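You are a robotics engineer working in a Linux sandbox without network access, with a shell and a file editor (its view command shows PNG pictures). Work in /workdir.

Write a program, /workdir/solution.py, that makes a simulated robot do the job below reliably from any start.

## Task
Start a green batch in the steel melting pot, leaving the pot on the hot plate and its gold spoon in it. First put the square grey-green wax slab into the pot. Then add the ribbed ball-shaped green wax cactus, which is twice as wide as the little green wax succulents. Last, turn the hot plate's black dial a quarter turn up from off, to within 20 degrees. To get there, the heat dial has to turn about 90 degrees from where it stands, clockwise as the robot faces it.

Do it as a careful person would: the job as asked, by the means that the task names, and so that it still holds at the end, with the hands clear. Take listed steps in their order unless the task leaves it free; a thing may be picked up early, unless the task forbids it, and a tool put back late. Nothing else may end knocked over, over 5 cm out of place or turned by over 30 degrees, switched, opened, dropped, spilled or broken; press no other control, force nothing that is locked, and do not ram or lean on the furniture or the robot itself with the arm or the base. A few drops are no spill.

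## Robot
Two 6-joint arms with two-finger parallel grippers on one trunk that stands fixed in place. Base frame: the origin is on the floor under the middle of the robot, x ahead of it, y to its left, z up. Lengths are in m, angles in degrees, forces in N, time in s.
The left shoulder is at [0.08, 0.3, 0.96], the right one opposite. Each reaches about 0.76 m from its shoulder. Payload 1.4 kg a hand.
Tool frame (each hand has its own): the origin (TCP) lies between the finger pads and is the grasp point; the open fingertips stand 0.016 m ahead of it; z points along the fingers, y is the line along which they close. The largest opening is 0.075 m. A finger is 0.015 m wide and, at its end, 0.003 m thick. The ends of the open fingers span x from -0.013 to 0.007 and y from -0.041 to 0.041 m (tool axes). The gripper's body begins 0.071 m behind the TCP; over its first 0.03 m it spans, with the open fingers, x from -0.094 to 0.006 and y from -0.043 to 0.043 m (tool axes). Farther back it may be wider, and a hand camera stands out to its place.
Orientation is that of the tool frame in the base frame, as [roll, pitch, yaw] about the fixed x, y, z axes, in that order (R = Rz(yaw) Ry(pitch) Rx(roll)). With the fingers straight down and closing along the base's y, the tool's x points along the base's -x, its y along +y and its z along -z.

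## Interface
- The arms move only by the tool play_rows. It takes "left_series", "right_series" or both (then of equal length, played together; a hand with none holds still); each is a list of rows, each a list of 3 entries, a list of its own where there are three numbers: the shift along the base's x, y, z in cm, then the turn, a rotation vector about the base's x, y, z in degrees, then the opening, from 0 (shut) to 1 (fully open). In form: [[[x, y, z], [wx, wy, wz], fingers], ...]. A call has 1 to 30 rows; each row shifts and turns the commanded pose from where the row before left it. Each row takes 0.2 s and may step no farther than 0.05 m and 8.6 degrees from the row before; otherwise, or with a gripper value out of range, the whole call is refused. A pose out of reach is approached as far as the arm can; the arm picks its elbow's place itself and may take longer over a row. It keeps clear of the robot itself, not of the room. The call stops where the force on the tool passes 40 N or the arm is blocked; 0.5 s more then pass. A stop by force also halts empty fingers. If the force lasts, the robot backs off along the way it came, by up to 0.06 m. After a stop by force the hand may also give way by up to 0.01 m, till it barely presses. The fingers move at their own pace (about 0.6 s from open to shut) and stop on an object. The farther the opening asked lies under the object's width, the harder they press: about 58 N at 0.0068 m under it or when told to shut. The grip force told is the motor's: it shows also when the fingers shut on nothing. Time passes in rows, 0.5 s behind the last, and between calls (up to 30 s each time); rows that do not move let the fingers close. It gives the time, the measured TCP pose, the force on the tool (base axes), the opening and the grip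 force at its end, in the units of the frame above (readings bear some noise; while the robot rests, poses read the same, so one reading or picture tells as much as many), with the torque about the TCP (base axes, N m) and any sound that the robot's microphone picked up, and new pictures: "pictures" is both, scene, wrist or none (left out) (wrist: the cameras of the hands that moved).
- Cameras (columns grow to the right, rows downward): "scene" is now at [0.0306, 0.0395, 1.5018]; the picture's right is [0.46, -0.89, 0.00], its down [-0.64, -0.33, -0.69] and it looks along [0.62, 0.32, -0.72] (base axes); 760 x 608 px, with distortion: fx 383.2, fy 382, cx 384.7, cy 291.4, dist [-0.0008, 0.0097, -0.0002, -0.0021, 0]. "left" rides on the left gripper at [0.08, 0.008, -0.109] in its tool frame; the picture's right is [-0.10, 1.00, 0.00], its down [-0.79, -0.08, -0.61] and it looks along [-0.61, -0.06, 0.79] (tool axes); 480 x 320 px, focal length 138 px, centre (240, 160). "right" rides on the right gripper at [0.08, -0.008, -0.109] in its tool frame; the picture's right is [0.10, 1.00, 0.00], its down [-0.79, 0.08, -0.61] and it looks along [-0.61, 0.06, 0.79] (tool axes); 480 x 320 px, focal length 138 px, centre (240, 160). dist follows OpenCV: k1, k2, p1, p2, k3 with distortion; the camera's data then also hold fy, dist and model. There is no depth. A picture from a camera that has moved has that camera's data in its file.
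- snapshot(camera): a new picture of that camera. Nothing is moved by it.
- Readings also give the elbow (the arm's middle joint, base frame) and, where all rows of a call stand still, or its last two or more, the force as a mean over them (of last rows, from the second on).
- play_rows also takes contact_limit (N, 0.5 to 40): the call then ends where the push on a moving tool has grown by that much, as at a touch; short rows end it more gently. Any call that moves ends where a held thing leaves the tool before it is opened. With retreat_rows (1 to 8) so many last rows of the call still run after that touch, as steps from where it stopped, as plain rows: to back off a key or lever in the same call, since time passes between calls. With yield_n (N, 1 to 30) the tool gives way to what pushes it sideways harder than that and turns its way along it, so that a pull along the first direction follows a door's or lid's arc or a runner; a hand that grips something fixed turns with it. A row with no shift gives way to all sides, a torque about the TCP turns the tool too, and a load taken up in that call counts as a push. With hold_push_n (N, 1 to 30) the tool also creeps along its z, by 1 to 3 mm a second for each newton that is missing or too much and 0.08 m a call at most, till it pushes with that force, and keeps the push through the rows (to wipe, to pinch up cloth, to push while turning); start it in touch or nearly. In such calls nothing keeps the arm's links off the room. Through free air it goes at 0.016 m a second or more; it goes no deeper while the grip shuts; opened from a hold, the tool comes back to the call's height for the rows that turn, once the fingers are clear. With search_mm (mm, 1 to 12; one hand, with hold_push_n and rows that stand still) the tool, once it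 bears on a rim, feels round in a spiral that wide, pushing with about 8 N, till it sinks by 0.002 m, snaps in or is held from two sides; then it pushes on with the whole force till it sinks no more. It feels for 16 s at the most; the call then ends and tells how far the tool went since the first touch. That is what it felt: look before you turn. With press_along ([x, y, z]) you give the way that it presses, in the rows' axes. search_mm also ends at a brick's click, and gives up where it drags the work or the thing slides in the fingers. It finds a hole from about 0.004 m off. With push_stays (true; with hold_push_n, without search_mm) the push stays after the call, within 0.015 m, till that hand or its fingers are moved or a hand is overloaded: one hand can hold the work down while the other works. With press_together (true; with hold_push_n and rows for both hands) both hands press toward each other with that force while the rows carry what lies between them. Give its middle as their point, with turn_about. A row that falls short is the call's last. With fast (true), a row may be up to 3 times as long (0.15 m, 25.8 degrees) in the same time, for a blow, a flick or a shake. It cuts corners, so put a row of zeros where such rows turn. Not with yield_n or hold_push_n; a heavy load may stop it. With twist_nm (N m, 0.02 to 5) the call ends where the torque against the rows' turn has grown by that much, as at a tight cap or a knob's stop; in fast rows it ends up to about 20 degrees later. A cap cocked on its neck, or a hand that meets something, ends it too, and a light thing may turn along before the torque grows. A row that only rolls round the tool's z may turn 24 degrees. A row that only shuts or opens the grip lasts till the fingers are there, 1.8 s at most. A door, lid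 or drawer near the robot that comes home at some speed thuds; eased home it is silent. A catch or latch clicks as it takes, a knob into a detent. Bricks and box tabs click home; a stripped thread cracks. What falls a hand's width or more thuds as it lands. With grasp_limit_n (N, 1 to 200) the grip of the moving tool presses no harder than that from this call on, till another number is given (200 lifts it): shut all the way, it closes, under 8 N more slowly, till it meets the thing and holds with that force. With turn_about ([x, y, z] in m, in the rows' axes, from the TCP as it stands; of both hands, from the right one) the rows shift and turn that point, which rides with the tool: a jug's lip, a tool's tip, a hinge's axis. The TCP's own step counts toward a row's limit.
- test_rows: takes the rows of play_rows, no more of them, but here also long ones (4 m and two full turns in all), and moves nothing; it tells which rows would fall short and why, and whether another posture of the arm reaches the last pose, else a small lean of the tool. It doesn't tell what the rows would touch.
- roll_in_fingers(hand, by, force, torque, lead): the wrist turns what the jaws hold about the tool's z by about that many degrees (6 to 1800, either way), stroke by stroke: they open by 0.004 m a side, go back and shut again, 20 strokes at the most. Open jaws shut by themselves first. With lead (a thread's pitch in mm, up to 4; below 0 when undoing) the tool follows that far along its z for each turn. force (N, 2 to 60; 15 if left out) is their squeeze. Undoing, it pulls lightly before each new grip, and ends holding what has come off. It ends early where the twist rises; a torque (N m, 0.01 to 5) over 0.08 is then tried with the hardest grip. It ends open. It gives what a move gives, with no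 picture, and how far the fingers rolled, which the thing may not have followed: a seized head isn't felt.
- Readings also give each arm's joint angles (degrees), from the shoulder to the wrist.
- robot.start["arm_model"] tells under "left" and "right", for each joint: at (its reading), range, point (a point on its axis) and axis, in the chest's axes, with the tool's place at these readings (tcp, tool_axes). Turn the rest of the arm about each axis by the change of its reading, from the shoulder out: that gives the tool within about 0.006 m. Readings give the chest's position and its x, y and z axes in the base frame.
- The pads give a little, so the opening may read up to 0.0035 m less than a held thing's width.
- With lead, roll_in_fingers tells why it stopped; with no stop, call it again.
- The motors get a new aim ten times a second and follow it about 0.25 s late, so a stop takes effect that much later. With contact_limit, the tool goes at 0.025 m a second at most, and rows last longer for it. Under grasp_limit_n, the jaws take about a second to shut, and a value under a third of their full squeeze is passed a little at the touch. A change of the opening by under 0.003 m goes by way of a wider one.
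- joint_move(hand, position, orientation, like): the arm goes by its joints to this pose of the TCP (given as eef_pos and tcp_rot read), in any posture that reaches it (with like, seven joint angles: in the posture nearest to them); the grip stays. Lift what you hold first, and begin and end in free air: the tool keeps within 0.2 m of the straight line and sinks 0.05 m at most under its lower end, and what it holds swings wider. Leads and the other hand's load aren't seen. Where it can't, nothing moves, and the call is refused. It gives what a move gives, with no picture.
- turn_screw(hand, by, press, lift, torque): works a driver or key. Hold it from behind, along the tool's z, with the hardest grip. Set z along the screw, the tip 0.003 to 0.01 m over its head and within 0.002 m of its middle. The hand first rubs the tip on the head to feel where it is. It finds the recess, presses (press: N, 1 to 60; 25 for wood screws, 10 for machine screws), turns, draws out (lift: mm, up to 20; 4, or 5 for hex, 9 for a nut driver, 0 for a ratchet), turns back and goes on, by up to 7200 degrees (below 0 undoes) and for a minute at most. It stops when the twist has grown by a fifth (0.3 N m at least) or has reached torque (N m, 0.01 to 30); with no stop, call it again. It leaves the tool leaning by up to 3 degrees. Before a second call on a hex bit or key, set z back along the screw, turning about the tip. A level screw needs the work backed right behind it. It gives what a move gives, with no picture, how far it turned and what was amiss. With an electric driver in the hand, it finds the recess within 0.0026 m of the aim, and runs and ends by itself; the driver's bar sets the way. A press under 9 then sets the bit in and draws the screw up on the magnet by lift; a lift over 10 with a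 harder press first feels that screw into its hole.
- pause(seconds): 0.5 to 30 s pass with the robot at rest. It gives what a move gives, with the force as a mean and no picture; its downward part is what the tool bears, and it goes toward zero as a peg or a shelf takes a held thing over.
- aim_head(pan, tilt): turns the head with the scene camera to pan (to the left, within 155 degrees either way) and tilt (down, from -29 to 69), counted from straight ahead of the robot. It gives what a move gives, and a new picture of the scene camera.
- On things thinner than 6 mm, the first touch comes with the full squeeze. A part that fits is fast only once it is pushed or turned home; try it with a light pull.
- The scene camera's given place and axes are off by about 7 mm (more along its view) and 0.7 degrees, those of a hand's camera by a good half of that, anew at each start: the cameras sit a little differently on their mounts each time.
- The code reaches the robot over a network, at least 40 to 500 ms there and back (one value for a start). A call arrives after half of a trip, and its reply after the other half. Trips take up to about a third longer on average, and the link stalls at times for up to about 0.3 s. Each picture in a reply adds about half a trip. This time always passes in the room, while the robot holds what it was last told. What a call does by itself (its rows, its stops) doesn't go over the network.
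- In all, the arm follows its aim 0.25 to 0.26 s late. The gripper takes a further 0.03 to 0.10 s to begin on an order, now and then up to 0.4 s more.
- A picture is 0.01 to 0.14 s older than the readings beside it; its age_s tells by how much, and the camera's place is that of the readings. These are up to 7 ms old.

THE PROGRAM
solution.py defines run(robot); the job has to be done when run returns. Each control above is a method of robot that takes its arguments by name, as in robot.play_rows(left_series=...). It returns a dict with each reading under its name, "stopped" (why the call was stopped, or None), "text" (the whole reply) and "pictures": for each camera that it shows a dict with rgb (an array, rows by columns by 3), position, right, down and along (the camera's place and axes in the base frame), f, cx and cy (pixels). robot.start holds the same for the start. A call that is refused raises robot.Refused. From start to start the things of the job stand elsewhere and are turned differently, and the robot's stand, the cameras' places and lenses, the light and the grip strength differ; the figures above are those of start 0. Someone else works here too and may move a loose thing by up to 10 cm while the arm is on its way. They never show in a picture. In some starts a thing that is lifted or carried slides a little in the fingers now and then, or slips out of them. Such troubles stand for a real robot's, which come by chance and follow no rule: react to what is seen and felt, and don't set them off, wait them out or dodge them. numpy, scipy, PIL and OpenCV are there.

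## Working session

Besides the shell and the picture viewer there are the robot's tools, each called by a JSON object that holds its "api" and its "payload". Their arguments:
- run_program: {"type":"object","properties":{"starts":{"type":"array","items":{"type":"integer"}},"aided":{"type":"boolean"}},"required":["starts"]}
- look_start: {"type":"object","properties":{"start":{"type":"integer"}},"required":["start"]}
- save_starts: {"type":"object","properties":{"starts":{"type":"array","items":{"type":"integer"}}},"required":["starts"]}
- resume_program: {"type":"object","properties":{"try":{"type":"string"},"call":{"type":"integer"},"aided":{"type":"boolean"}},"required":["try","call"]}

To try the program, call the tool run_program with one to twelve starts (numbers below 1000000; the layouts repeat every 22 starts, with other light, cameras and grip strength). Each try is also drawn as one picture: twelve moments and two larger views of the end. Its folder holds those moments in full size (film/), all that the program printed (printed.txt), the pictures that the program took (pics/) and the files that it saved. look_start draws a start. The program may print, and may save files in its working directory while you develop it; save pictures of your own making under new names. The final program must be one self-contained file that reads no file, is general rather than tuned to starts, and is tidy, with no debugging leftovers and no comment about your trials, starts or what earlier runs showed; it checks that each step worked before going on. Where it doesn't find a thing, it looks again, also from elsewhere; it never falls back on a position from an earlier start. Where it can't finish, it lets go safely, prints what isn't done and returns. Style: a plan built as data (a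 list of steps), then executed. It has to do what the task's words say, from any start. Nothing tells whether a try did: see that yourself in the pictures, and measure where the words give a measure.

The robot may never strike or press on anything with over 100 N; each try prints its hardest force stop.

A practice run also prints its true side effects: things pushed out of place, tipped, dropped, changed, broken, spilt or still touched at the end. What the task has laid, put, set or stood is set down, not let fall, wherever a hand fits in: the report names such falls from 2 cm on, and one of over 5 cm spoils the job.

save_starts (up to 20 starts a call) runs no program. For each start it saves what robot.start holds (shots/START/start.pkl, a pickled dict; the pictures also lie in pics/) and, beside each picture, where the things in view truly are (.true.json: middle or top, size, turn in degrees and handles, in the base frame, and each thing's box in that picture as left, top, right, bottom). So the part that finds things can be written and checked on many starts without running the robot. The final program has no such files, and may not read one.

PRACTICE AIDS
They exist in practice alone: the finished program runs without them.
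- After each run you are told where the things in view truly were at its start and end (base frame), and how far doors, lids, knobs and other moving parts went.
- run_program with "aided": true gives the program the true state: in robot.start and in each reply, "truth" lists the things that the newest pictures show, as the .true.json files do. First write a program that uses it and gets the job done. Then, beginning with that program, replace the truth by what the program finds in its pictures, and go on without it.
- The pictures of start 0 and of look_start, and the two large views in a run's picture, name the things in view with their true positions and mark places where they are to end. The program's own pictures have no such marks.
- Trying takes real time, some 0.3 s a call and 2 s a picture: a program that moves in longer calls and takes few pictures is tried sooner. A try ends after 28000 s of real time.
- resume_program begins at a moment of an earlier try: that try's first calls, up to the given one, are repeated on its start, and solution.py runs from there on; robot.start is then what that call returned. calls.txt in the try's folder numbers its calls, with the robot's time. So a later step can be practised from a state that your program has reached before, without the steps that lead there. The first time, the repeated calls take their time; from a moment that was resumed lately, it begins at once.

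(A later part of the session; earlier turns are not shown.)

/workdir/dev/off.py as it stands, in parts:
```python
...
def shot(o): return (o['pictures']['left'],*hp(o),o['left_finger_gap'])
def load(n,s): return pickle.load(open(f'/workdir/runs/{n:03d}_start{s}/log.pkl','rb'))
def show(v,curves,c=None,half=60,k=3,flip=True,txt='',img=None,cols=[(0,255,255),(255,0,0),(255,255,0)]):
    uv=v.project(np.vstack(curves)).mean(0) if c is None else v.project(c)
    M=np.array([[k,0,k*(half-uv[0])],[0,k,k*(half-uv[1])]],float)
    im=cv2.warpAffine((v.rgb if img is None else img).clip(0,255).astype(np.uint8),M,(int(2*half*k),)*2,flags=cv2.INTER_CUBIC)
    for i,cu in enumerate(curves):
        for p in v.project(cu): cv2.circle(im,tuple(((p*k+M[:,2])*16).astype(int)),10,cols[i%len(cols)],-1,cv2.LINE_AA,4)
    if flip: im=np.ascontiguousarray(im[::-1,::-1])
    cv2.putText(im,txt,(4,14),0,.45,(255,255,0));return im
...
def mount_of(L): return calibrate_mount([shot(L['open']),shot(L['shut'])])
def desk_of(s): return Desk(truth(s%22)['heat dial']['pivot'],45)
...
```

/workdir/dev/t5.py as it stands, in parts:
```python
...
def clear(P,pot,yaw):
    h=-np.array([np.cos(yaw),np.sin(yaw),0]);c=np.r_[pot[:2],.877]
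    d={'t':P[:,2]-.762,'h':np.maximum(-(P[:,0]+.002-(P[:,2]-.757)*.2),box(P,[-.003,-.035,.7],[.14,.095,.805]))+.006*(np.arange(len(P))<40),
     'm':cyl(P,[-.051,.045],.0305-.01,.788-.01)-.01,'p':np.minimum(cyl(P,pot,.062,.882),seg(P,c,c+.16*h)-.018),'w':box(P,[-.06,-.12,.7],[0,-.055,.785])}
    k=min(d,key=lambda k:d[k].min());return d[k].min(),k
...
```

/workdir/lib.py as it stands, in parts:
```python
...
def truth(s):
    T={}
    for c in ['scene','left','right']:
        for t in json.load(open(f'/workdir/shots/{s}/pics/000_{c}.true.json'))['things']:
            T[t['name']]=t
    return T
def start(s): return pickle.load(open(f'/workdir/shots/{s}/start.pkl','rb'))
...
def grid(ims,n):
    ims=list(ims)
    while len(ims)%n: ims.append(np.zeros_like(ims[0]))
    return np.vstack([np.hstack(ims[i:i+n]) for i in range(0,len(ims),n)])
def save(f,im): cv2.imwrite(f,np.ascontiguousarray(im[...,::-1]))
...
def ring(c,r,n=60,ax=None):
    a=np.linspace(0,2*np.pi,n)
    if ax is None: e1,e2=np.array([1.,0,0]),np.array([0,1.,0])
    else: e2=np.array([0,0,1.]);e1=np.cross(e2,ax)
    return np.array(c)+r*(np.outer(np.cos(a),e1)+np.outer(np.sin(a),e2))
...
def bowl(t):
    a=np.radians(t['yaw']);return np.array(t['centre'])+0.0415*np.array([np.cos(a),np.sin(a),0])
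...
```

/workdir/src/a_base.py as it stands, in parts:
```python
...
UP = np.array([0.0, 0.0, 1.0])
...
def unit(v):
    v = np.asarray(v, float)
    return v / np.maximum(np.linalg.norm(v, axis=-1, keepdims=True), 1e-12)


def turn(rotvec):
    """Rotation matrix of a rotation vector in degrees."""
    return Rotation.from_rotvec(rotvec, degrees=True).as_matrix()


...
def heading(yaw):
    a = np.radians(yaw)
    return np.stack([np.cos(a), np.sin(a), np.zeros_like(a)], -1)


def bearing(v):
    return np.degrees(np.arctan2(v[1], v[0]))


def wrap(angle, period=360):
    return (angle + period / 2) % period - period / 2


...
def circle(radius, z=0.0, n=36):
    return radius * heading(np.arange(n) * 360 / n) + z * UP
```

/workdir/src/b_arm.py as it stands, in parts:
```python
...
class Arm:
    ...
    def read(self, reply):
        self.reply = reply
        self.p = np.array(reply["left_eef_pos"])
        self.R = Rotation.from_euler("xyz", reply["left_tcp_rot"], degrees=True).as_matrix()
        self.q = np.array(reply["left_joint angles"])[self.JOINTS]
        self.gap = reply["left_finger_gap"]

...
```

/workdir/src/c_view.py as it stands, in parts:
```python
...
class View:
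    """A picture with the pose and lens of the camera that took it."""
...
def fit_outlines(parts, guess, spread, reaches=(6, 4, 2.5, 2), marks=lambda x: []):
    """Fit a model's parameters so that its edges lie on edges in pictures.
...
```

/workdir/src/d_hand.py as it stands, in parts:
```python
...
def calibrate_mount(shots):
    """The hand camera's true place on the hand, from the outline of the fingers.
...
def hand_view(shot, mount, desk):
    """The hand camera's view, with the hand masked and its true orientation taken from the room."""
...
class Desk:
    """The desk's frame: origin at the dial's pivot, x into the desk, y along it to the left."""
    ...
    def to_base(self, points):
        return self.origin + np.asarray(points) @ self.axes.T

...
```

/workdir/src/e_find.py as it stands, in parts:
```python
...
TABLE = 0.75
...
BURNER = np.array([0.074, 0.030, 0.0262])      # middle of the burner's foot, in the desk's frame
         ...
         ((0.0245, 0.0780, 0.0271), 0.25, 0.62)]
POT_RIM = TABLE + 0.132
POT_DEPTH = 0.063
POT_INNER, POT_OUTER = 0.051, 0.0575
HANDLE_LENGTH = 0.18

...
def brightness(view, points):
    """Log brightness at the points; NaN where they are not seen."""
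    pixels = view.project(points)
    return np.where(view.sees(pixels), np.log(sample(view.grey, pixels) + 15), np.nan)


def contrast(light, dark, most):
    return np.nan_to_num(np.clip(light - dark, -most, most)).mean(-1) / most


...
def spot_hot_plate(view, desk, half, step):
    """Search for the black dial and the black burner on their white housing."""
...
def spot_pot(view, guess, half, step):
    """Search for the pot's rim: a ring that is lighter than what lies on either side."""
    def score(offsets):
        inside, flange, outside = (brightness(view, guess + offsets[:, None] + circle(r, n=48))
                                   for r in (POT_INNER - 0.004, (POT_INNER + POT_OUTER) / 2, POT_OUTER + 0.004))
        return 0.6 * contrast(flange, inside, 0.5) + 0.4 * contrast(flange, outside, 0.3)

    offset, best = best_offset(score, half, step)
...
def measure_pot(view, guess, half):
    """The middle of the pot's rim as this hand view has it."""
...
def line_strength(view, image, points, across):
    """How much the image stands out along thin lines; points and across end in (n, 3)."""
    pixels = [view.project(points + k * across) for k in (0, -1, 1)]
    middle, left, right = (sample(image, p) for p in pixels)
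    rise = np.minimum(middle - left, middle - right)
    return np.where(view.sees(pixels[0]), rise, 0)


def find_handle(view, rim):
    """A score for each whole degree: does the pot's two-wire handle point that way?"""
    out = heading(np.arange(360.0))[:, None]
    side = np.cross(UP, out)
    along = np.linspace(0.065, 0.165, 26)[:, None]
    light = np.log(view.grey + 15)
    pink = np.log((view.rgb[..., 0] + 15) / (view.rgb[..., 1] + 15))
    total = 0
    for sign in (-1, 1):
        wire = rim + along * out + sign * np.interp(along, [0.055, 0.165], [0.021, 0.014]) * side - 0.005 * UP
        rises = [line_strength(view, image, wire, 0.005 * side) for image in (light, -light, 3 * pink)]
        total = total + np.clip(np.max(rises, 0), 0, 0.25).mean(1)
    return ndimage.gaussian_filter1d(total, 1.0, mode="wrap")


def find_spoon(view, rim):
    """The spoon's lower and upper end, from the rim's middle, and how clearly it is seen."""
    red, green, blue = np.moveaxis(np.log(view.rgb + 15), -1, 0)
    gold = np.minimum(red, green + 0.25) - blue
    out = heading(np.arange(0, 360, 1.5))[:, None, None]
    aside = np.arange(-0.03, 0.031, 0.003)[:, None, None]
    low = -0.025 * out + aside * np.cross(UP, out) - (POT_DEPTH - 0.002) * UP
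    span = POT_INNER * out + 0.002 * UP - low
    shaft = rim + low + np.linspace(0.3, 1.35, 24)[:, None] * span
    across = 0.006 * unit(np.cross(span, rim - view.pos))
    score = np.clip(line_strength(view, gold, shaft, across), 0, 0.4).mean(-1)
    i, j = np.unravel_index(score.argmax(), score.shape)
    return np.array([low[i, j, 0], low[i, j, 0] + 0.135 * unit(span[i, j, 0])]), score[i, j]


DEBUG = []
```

View /tmp/a.png

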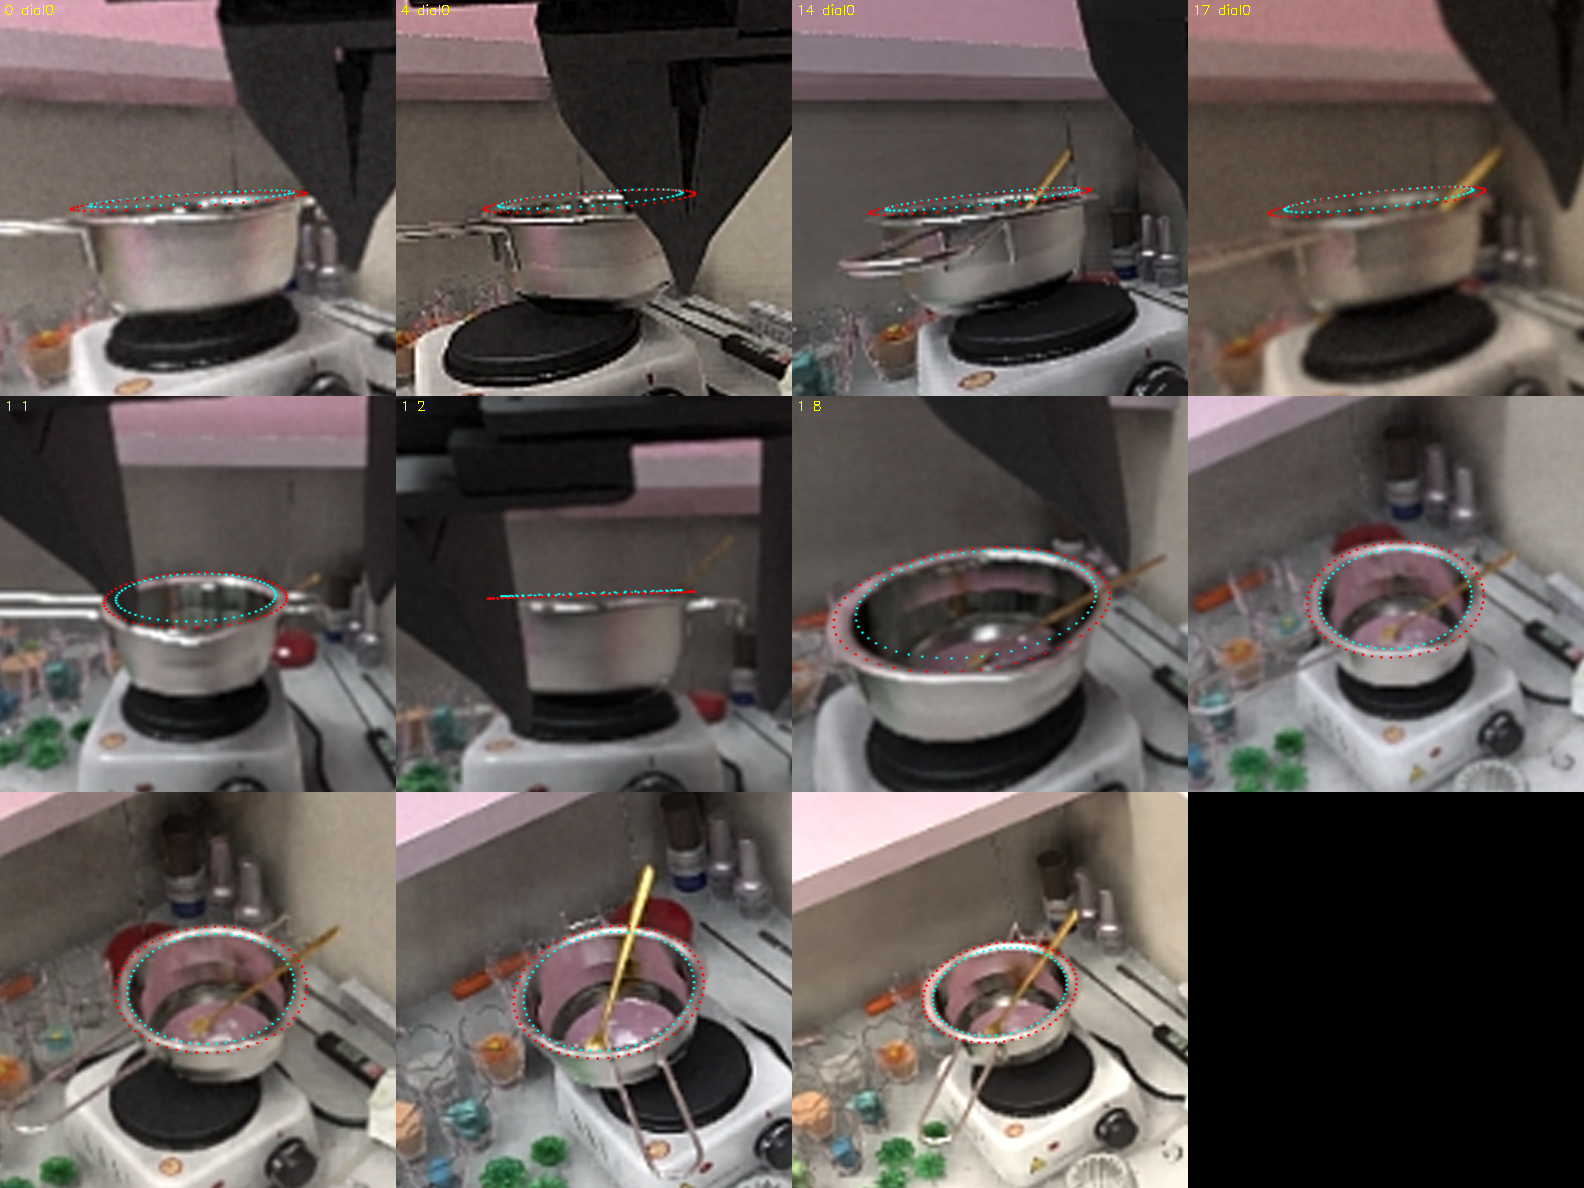

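```bash
cd /workdir; python - <<'E'
s=open('/workdir/src/e_find.py').read()
s=s.replace("POT_RIM = TABLE + 0.132\nPOT_DEPTH = 0.063\nPOT_INNER, POT_OUTER = 0.051, 0.0575\nHANDLE_LENGTH = 0.18","POT_RIM = TABLE + 0.130\nPOT_DEPTH = 0.062\nPOT_INNER, POT_OUTER = 0.0555, 0.0635\nHANDLE_LENGTH, HANDLE_HALF_WIDTH = 0.177, 0.0155")
s=s.replace('''        return 0.6 * contrast(flange, inside, 0.5) + 0.4 * contrast(flange, outside, 0.3)
''','''        middle = brightness(view, guess + offsets[:, None] + circle(0.03, n=48))
        black_inside = np.maximum(contrast(flange - 0.7, middle, 0.3), 0)    # that is the burner
        return 0.6 * contrast(flange, inside, 0.5) + 0.4 * contrast(flange, outside, 0.3) - black_inside
''')
s=s.replace("np.linspace(0.065, 0.165, 26)","np.linspace(POT_OUTER + 0.004, HANDLE_LENGTH - 0.012, 30)")
s=s.replace("sign * np.interp(along, [0.055, 0.165], [0.021, 0.014]) * side - 0.005 * UP","sign * HANDLE_HALF_WIDTH * side - 0.004 * UP")
s=s.replace("    score = np.clip(line_strength(view, gold, shaft, across), 0, 0.4).mean(-1)\n","""    score = np.clip(line_strength(view, gold, shaft, across), 0, 0.4).mean(-1)
    score *= np.sqrt(np.linalg.norm(np.cross(unit(span), unit(rim - view.pos)), axis=-1))[..., 0]
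""")
open('/workdir/src/e_find.py','w').write(s)
E
cat > /tmp/v.py <<'E'
exec(open('dev/off.py').read())
S=[(s,start(s)['pictures']['scene']) for s in range(24)]+[(s,load(9,s)['scene']['pictures']['scene']) for s in (0,4,14,17)]+[(19,load(7,19)[4]['pictures']['scene'])]
for s,pic in S:
    v=View(pic);T=truth(s)
    d=spot_hot_plate(v,Desk([.55,.2,.778],45),(.35,.4,0),.006)
    b=bowl(T['steel melting pot']);b[2]=.88;b+=d.origin-T['heat dial']['pivot']
    g=d.to_base(BURNER);g[2]=POT_RIM;c,sc=spot_pot(v,g,(.07,.07,0),.003)
    h=find_handle(v,c);hh=h.copy();hh[(np.arange(-12,13)+h.argmax())%360]=0;sp,ss=find_spoon(v,c)
    print(s,f" pot {((c-b)*1e3).round()[:2]} {sc:.2f} handle {wrap(h.argmax()-180-T['steel melting pot']['yaw']):.0f} {h.max():.2f}/{hh.max():.2f} spoon {wrap(bearing(sp[1]-sp[0])+43.5-T['steel melting pot']['yaw']):.0f} {ss:.2f}")
ims=[];ring = np.c_[np.arange(60), np.roll(np.arange(60), -1)]
VV=[(s,k,load(9,s)[k],mount_of(load(9,s))) for s in (0,4,14,17) for k in ('pot0','pot1')]
L=load(5,1);m=calibrate_mount([shot(start(1))]);VV+=[(1,k,L[k],m) for k in (8,10,11,12)]
for s,k,o,m in VV:
    d=desk_of(s);t=truth(s)['steel melting pot'];b=bowl(t);b[2]=.88
    v=hand_view(shot(o),m,d);DEBUG.clear();c=measure_pot(v,b,(.025,)*3);h=find_handle(v,c);sp,ss=find_spoon(v,c)
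    f=fit_outlines([(v,v.grey,lambda x:c+x[:3]+circle(x[3],x[4],60),ring),(v,v.grey,lambda x:c+x[:3]+circle(.0635,-.001,60),ring[:,::-1])],[0,0,0,.0555,0],[.005]*5,(3,2,2))
    print(s,k,((c-b)*1e3).round(1),round(DEBUG[0][0],2),(DEBUG[0][1].x*[1e3,1e3,1e3,1,1]).round(1),round(DEBUG[0][1].agreement,2),f"handle {wrap(h.argmax()-180-t['yaw']):.0f} {h.max():.2f} spoon {wrap(bearing(sp[1]-sp[0])+43.5-t['yaw']):.0f} {ss:.2f}",f.x*1e3)
    ims.append(show(v,[c+circle(POT_INNER,0,60),c+circle(POT_OUTER,-.001,60),c+np.linspace(*sp,8)],c,75,2.6,txt=f'{s} {k}'))
save('/tmp/a.png',grid(ims,4))
E
python /tmp/v.py
```

```text
0  pot [ -5. -10.] 0.65 handle 87 0.10/0.09 spoon 5 0.18
1  pot [-5.  0.] 0.55 handle 94 0.12/0.10 spoon 3 0.22
2  pot [-2. -1.] 0.56 handle 91 0.12/0.10 spoon 5 0.17
3  pot [-2. -7.] 0.57 handle -1 0.13/0.11 spoon 5 0.18
4  pot [-3.  3.] 0.44 handle -1 0.19/0.14 spoon 4 0.24
5  pot [-5. -3.] 0.62 handle 90 0.12/0.10 spoon 5 0.17
6  pot [-2.  0.] 0.59 handle 91 0.11/0.10 spoon 3 0.12
7  pot [ -6. -12.] 0.54 handle 88 0.10/0.08 spoon 3 0.14
8  pot [-6. -3.] 0.62 handle 88 0.10/0.09 spoon 4 0.20
9  pot [ -3. -10.] 0.64 handle -2 0.12/0.09 spoon 3 0.15
10  pot [ -5. -12.] 0.60 handle -4 0.18/0.12 spoon 4 0.21
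11  pot [ -3. -12.] 0.47 handle 91 0.12/0.08 spoon 3 0.15
12  pot [-2. -9.] 0.53 handle -3 0.14/0.12 spoon 3 0.23
13  pot [-6. -1.] 0.65 handle -3 0.13/0.11 spoon 4 0.17
14  pot [-9.  1.] 0.72 handle 1 0.31/0.16 spoon -5 0.16
15  pot [-8.  2.] 0.61 handle -3 0.12/0.10 spoon 5 0.22
16  pot [-3. -0.] 0.62 handle -1 0.23/0.17 spoon 1 0.23
17  pot [-6.  1.] 0.57 handle -2 0.15/0.14 spoon 1 0.13
18  pot [-5. -9.] 0.54 handle -1 0.09/0.09 spoon 5 0.16
19  pot [-5.  2.] 0.43 handle 85 0.15/0.10 spoon 4 0.10
20  pot [-9. -3.] 0.63 handle 93 0.12/0.10 spoon 6 0.18
21  pot [-9. -3.] 0.59 handle 91 0.12/0.11 spoon 4 0.15
22  pot [ -3. -12.] 0.59 handle -4 0.12/0.09 spoon 4 0.17
23  pot [-8.  2.] 0.55 handle -3 0.13/0.12 spoon 3 0.27
0  pot [ -5. -10.] 0.63 handle 88 0.10/0.10 spoon 5 0.18
4  pot [ 0. -6.] 0.44 handle 0 0.20/0.16 spoon 1 0.22
14  pot [-6. -2.] 0.65 handle 1 0.31/0.17 spoon -3 0.18
17  pot [-6. -2.] 0.83 handle -2 0.20/0.15 spoon -0 0.15
19  pot [-0.  1.] 0.40 handle -3 0.16/0.15 spoon 2 0.09
0 pot0 [ 3.4 -6.4  2.8] 0.62 [0.4 2.6 1.3 0.3 0.4] 0.56 handle 175 0.19 spoon 2 0.39 [-0.2518 -0.003   0.7312 55.5796 -1.7112]
0 pot1 [ 3.5 -5.7  1.8] 0.6 [ 2.  -1.2  0.3  0.2  0.4] 0.6 handle 179 0.18 spoon 3 0.35 [-0.3592  0.5078  0.8696 55.4822 -1.1054]
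4 pot0 [0.7 0.9 9.3] 0.85 [ 2.2 -0.6  0.3  0.7  1. ] 0.59 handle 172 0.18 spoon 4 0.39 [-0.003  -0.0195  1.336  55.6113 -2.2171]
4 pot1 [11.5  0.3  4.2] 0.46 [-12.5  -5.7   4.2   0.9  -0.7] 0.41 handle 169 0.17 spoon -1 0.39 [-9.9241 -2.2007  6.5459 55.5385 -2.2599]
14 pot0 [-2.9  0.5 -3.7] 0.87 [-1.4 -1.  -0.7 -0.1 -0.8] 0.62 handle 2 0.22 spoon -2 0.34 [ 1.1249 -0.0238  0.3883 56.5371 -1.24  ]
14 pot1 [-2.3  1.3 -5.3] 0.83 [-2.3 -0.2  0.7 -0.2 -0.9] 0.53 handle 3 0.19 spoon 1 0.37 [-0.6266 -0.8312  2.0578 55.9337 -1.846 ]
17 pot0 [ 14.9  -4.9 -16.8] 0.81 [ 1.4 -0.4  1.2 -0.   0.6] 0.61 handle 162 0.16 spoon 1 0.28 [-0.8175 -0.0254  1.6695 55.1526 -2.5374]
17 pot1 [ 15.4  -0.7 -15.7] 0.65 [-2.6  0.8  2.3  0.3 -0.9] 0.43 handle 166 0.15 spoon 2 0.34 [ 3.052  -0.572   2.0919 56.7791 -4.579 ]
1 8 [ 0.1 -0.  -4.3] 0.85 [ 7.6  3.  -2.8  0.3  0. ] 0.69 handle -2 0.22 spoon 5 0.17 [-0.2894  0.2396  0.7226 55.6939 -3.4896]
1 10 [ 4.4  0.6 -7.4] 0.81 [ 4.4 -0.9 -1.4  0.4  0.4] 0.69 handle 170 0.18 spoon -1 0.36 [-0.6548  0.0373  1.5611 55.3153 -1.8718]
1 11 [ 4.8  1.3 -7.4] 0.56 [0.3 1.3 1.6 0.8 0.3] 0.62 handle 0 0.21 spoon 2 0.37 [-0.8245 -0.1247  1.3412 55.1577 -2.1745]
1 12 [ -2.7   3.7 -18.8] 0.57 [ 1.8 -0.8 -0.8  0.6  0.5] 0.71 handle -44 0.15 spoon 1 0.39 [ 0.6855  0.1401 -1.8921 55.6006  1.1388]
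```

View /tmp/a.png

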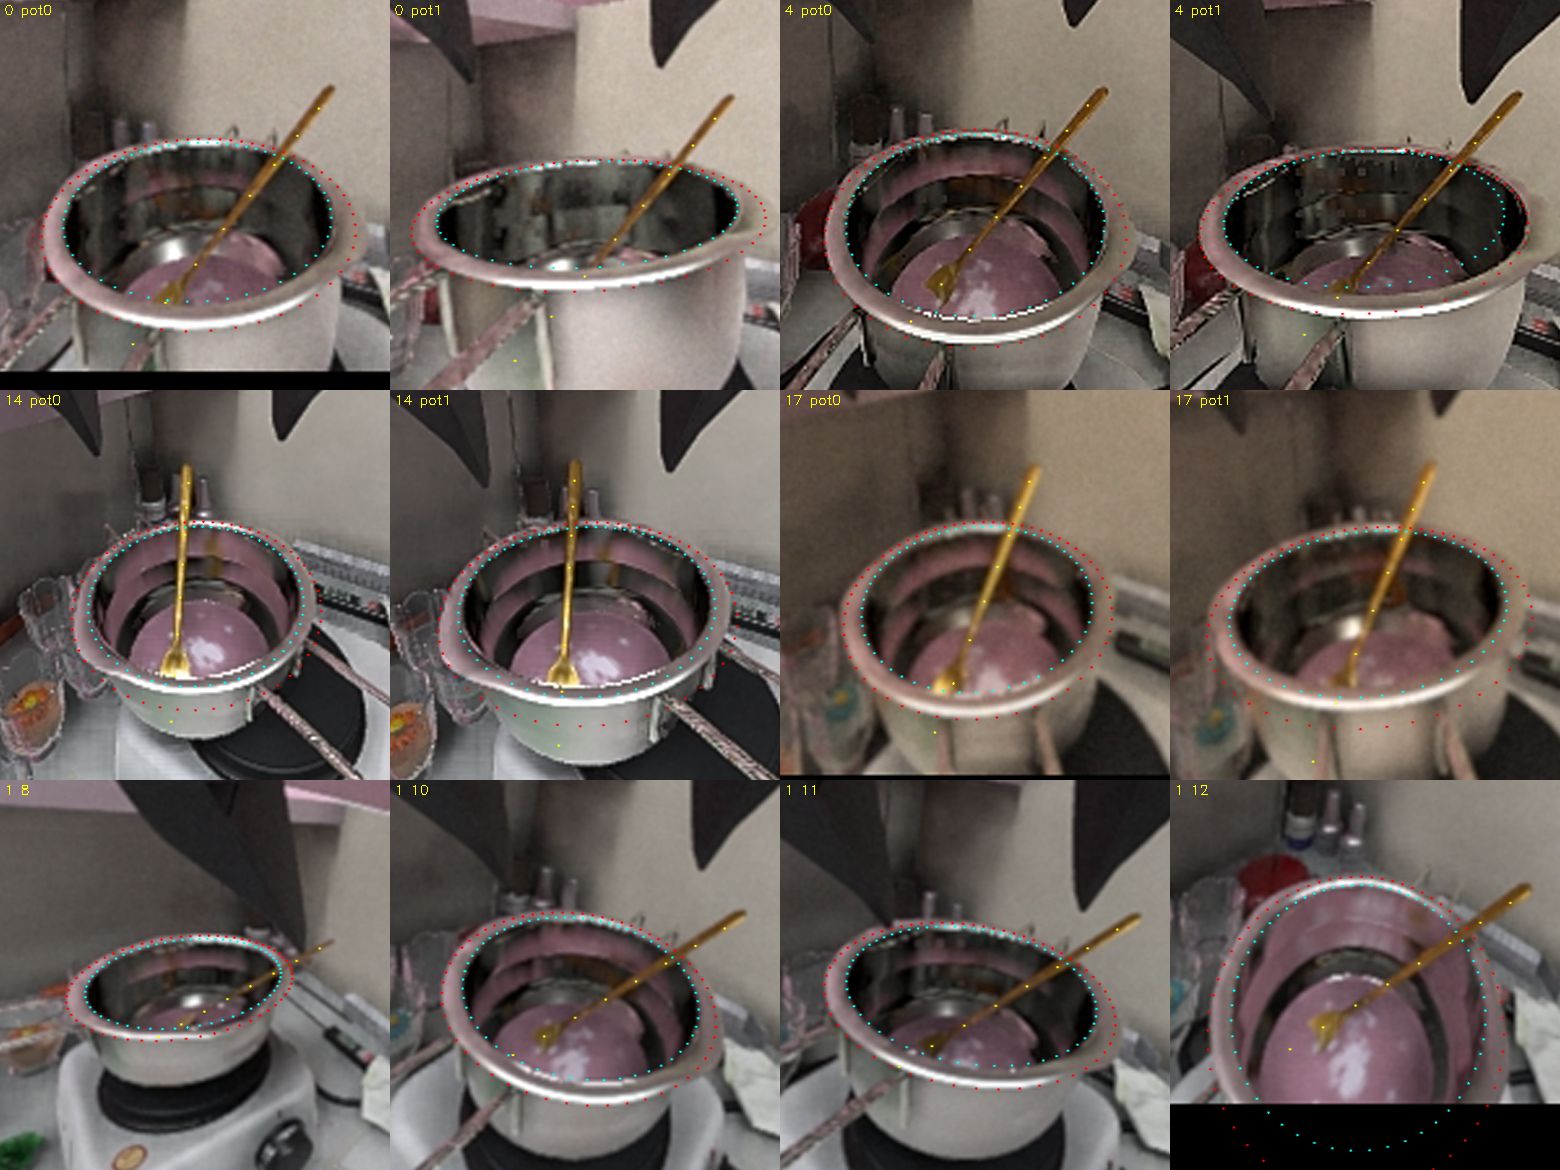

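```bash
cd /workdir; cat > /tmp/v.py <<'E'
exec(open('dev/off.py').read())
VV=[(s,k,load(9,s)[k],mount_of(load(9,s))) for s in (0,4,14,17) for k in ('pot0','pot1')]
L=load(5,1);m=calibrate_mount([shot(start(1))]);VV+=[(1,k,L[k],m) for k in (8,10,11,9)]
W=[];X=[]
for s,k,o,m in VV:
    d=desk_of(s);t=truth(s)['steel melting pot'];b=bowl(t);b[2]=.88
    v=hand_view(shot(o),m,d);c=measure_pot(v,b,(.025,)*3)
    if (s,k)==(4,'pot1'): c=W[-1][1]
    W.append((v,c,b))
def arc(v,c,r,z,a0,a1): return r*heading(bearing(c-v.pos)+np.arange(a0,a1+1,5.))+z*UP
def chain(n,rev=False): e=np.c_[np.arange(n-1),np.arange(1,n)];return e[:,::-1] if rev else e
parts=[]
for i,(v,c,b) in enumerate(W):
    def mk(j,a0,a1,i=i,v=v,c=c): return lambda x:c+x[6+5*i:9+5*i]+arc(v,c,x[2*j],x[2*j+1],a0,a1)@turn([*x[9+5*i:11+5*i],0]).T
    parts+=[(v,v.grey,mk(0,-115,115),chain(47)),(v,v.grey,mk(1,110,250),chain(29,True)),(v,v.grey,mk(2,-110,110),chain(45,True))]
g=np.r_[.0555,-.002,.061,-.002,.0625,0,np.zeros(5*len(W))]
f=fit_outlines(parts,g,np.r_[1e-5,1e-5,[.004]*4,np.tile([.005]*3+[.5]*2,len(W))],(5,4,3,2));x=f.x;print(x[:6]*1e3,f.agreement)
ims=[]
for i,(v,c,b) in enumerate(W):
    print(VV[i][:2],((c+x[6+5*i:9+5*i]-b)*1e3).round(1),x[9+5*i:11+5*i].round(1))
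    ims.append(show(v,[p[2](x) for p in parts[3*i:3*i+3]],c,75,2.6,txt=f'{VV[i][:2]}')[100:])
save('/tmp/a.png',grid(ims,4))
E
time python /tmp/v.py
```

```text
[55.4998 -2.     63.0712 -1.4981 63.25   -0.3494] 0.7815454841865015
(0, 'pot0') [ 3.  -6.2  3.7] [0.2 0.1]
(0, 'pot1') [ 2.9 -5.5  3. ] [-0.1 -0. ]
(4, 'pot0') [ 0.2  1.1 10.6] [0.5 0.5]
(4, 'pot1') [ 1.3 -1.7 10.7] [0.7 0.2]
(14, 'pot0') [ 3.2 -0.7 -4.7] [-0.1  0.3]
(14, 'pot1') [ 2.7  0.3 -4.9] [-0.2  0.5]
(17, 'pot0') [ 14.   -4.7 -15.6] [0.1 0.7]
(17, 'pot1') [ 19.1  -1.  -14.6] [0.2 0.3]
(1, 8) [ 1.3  1.1 -5. ] [0.5 0. ]
(1, 10) [ 3.6  0.7 -5.9] [0.2 0.2]
(1, 11) [ 3.9  1.4 -6.2] [0.6 0.2]
(1, 9) [ 3.4  5.6 -5.9] [0.9 0.8]
real	0m15.983s
user	0m19.842s
sys	0m0.512s
```

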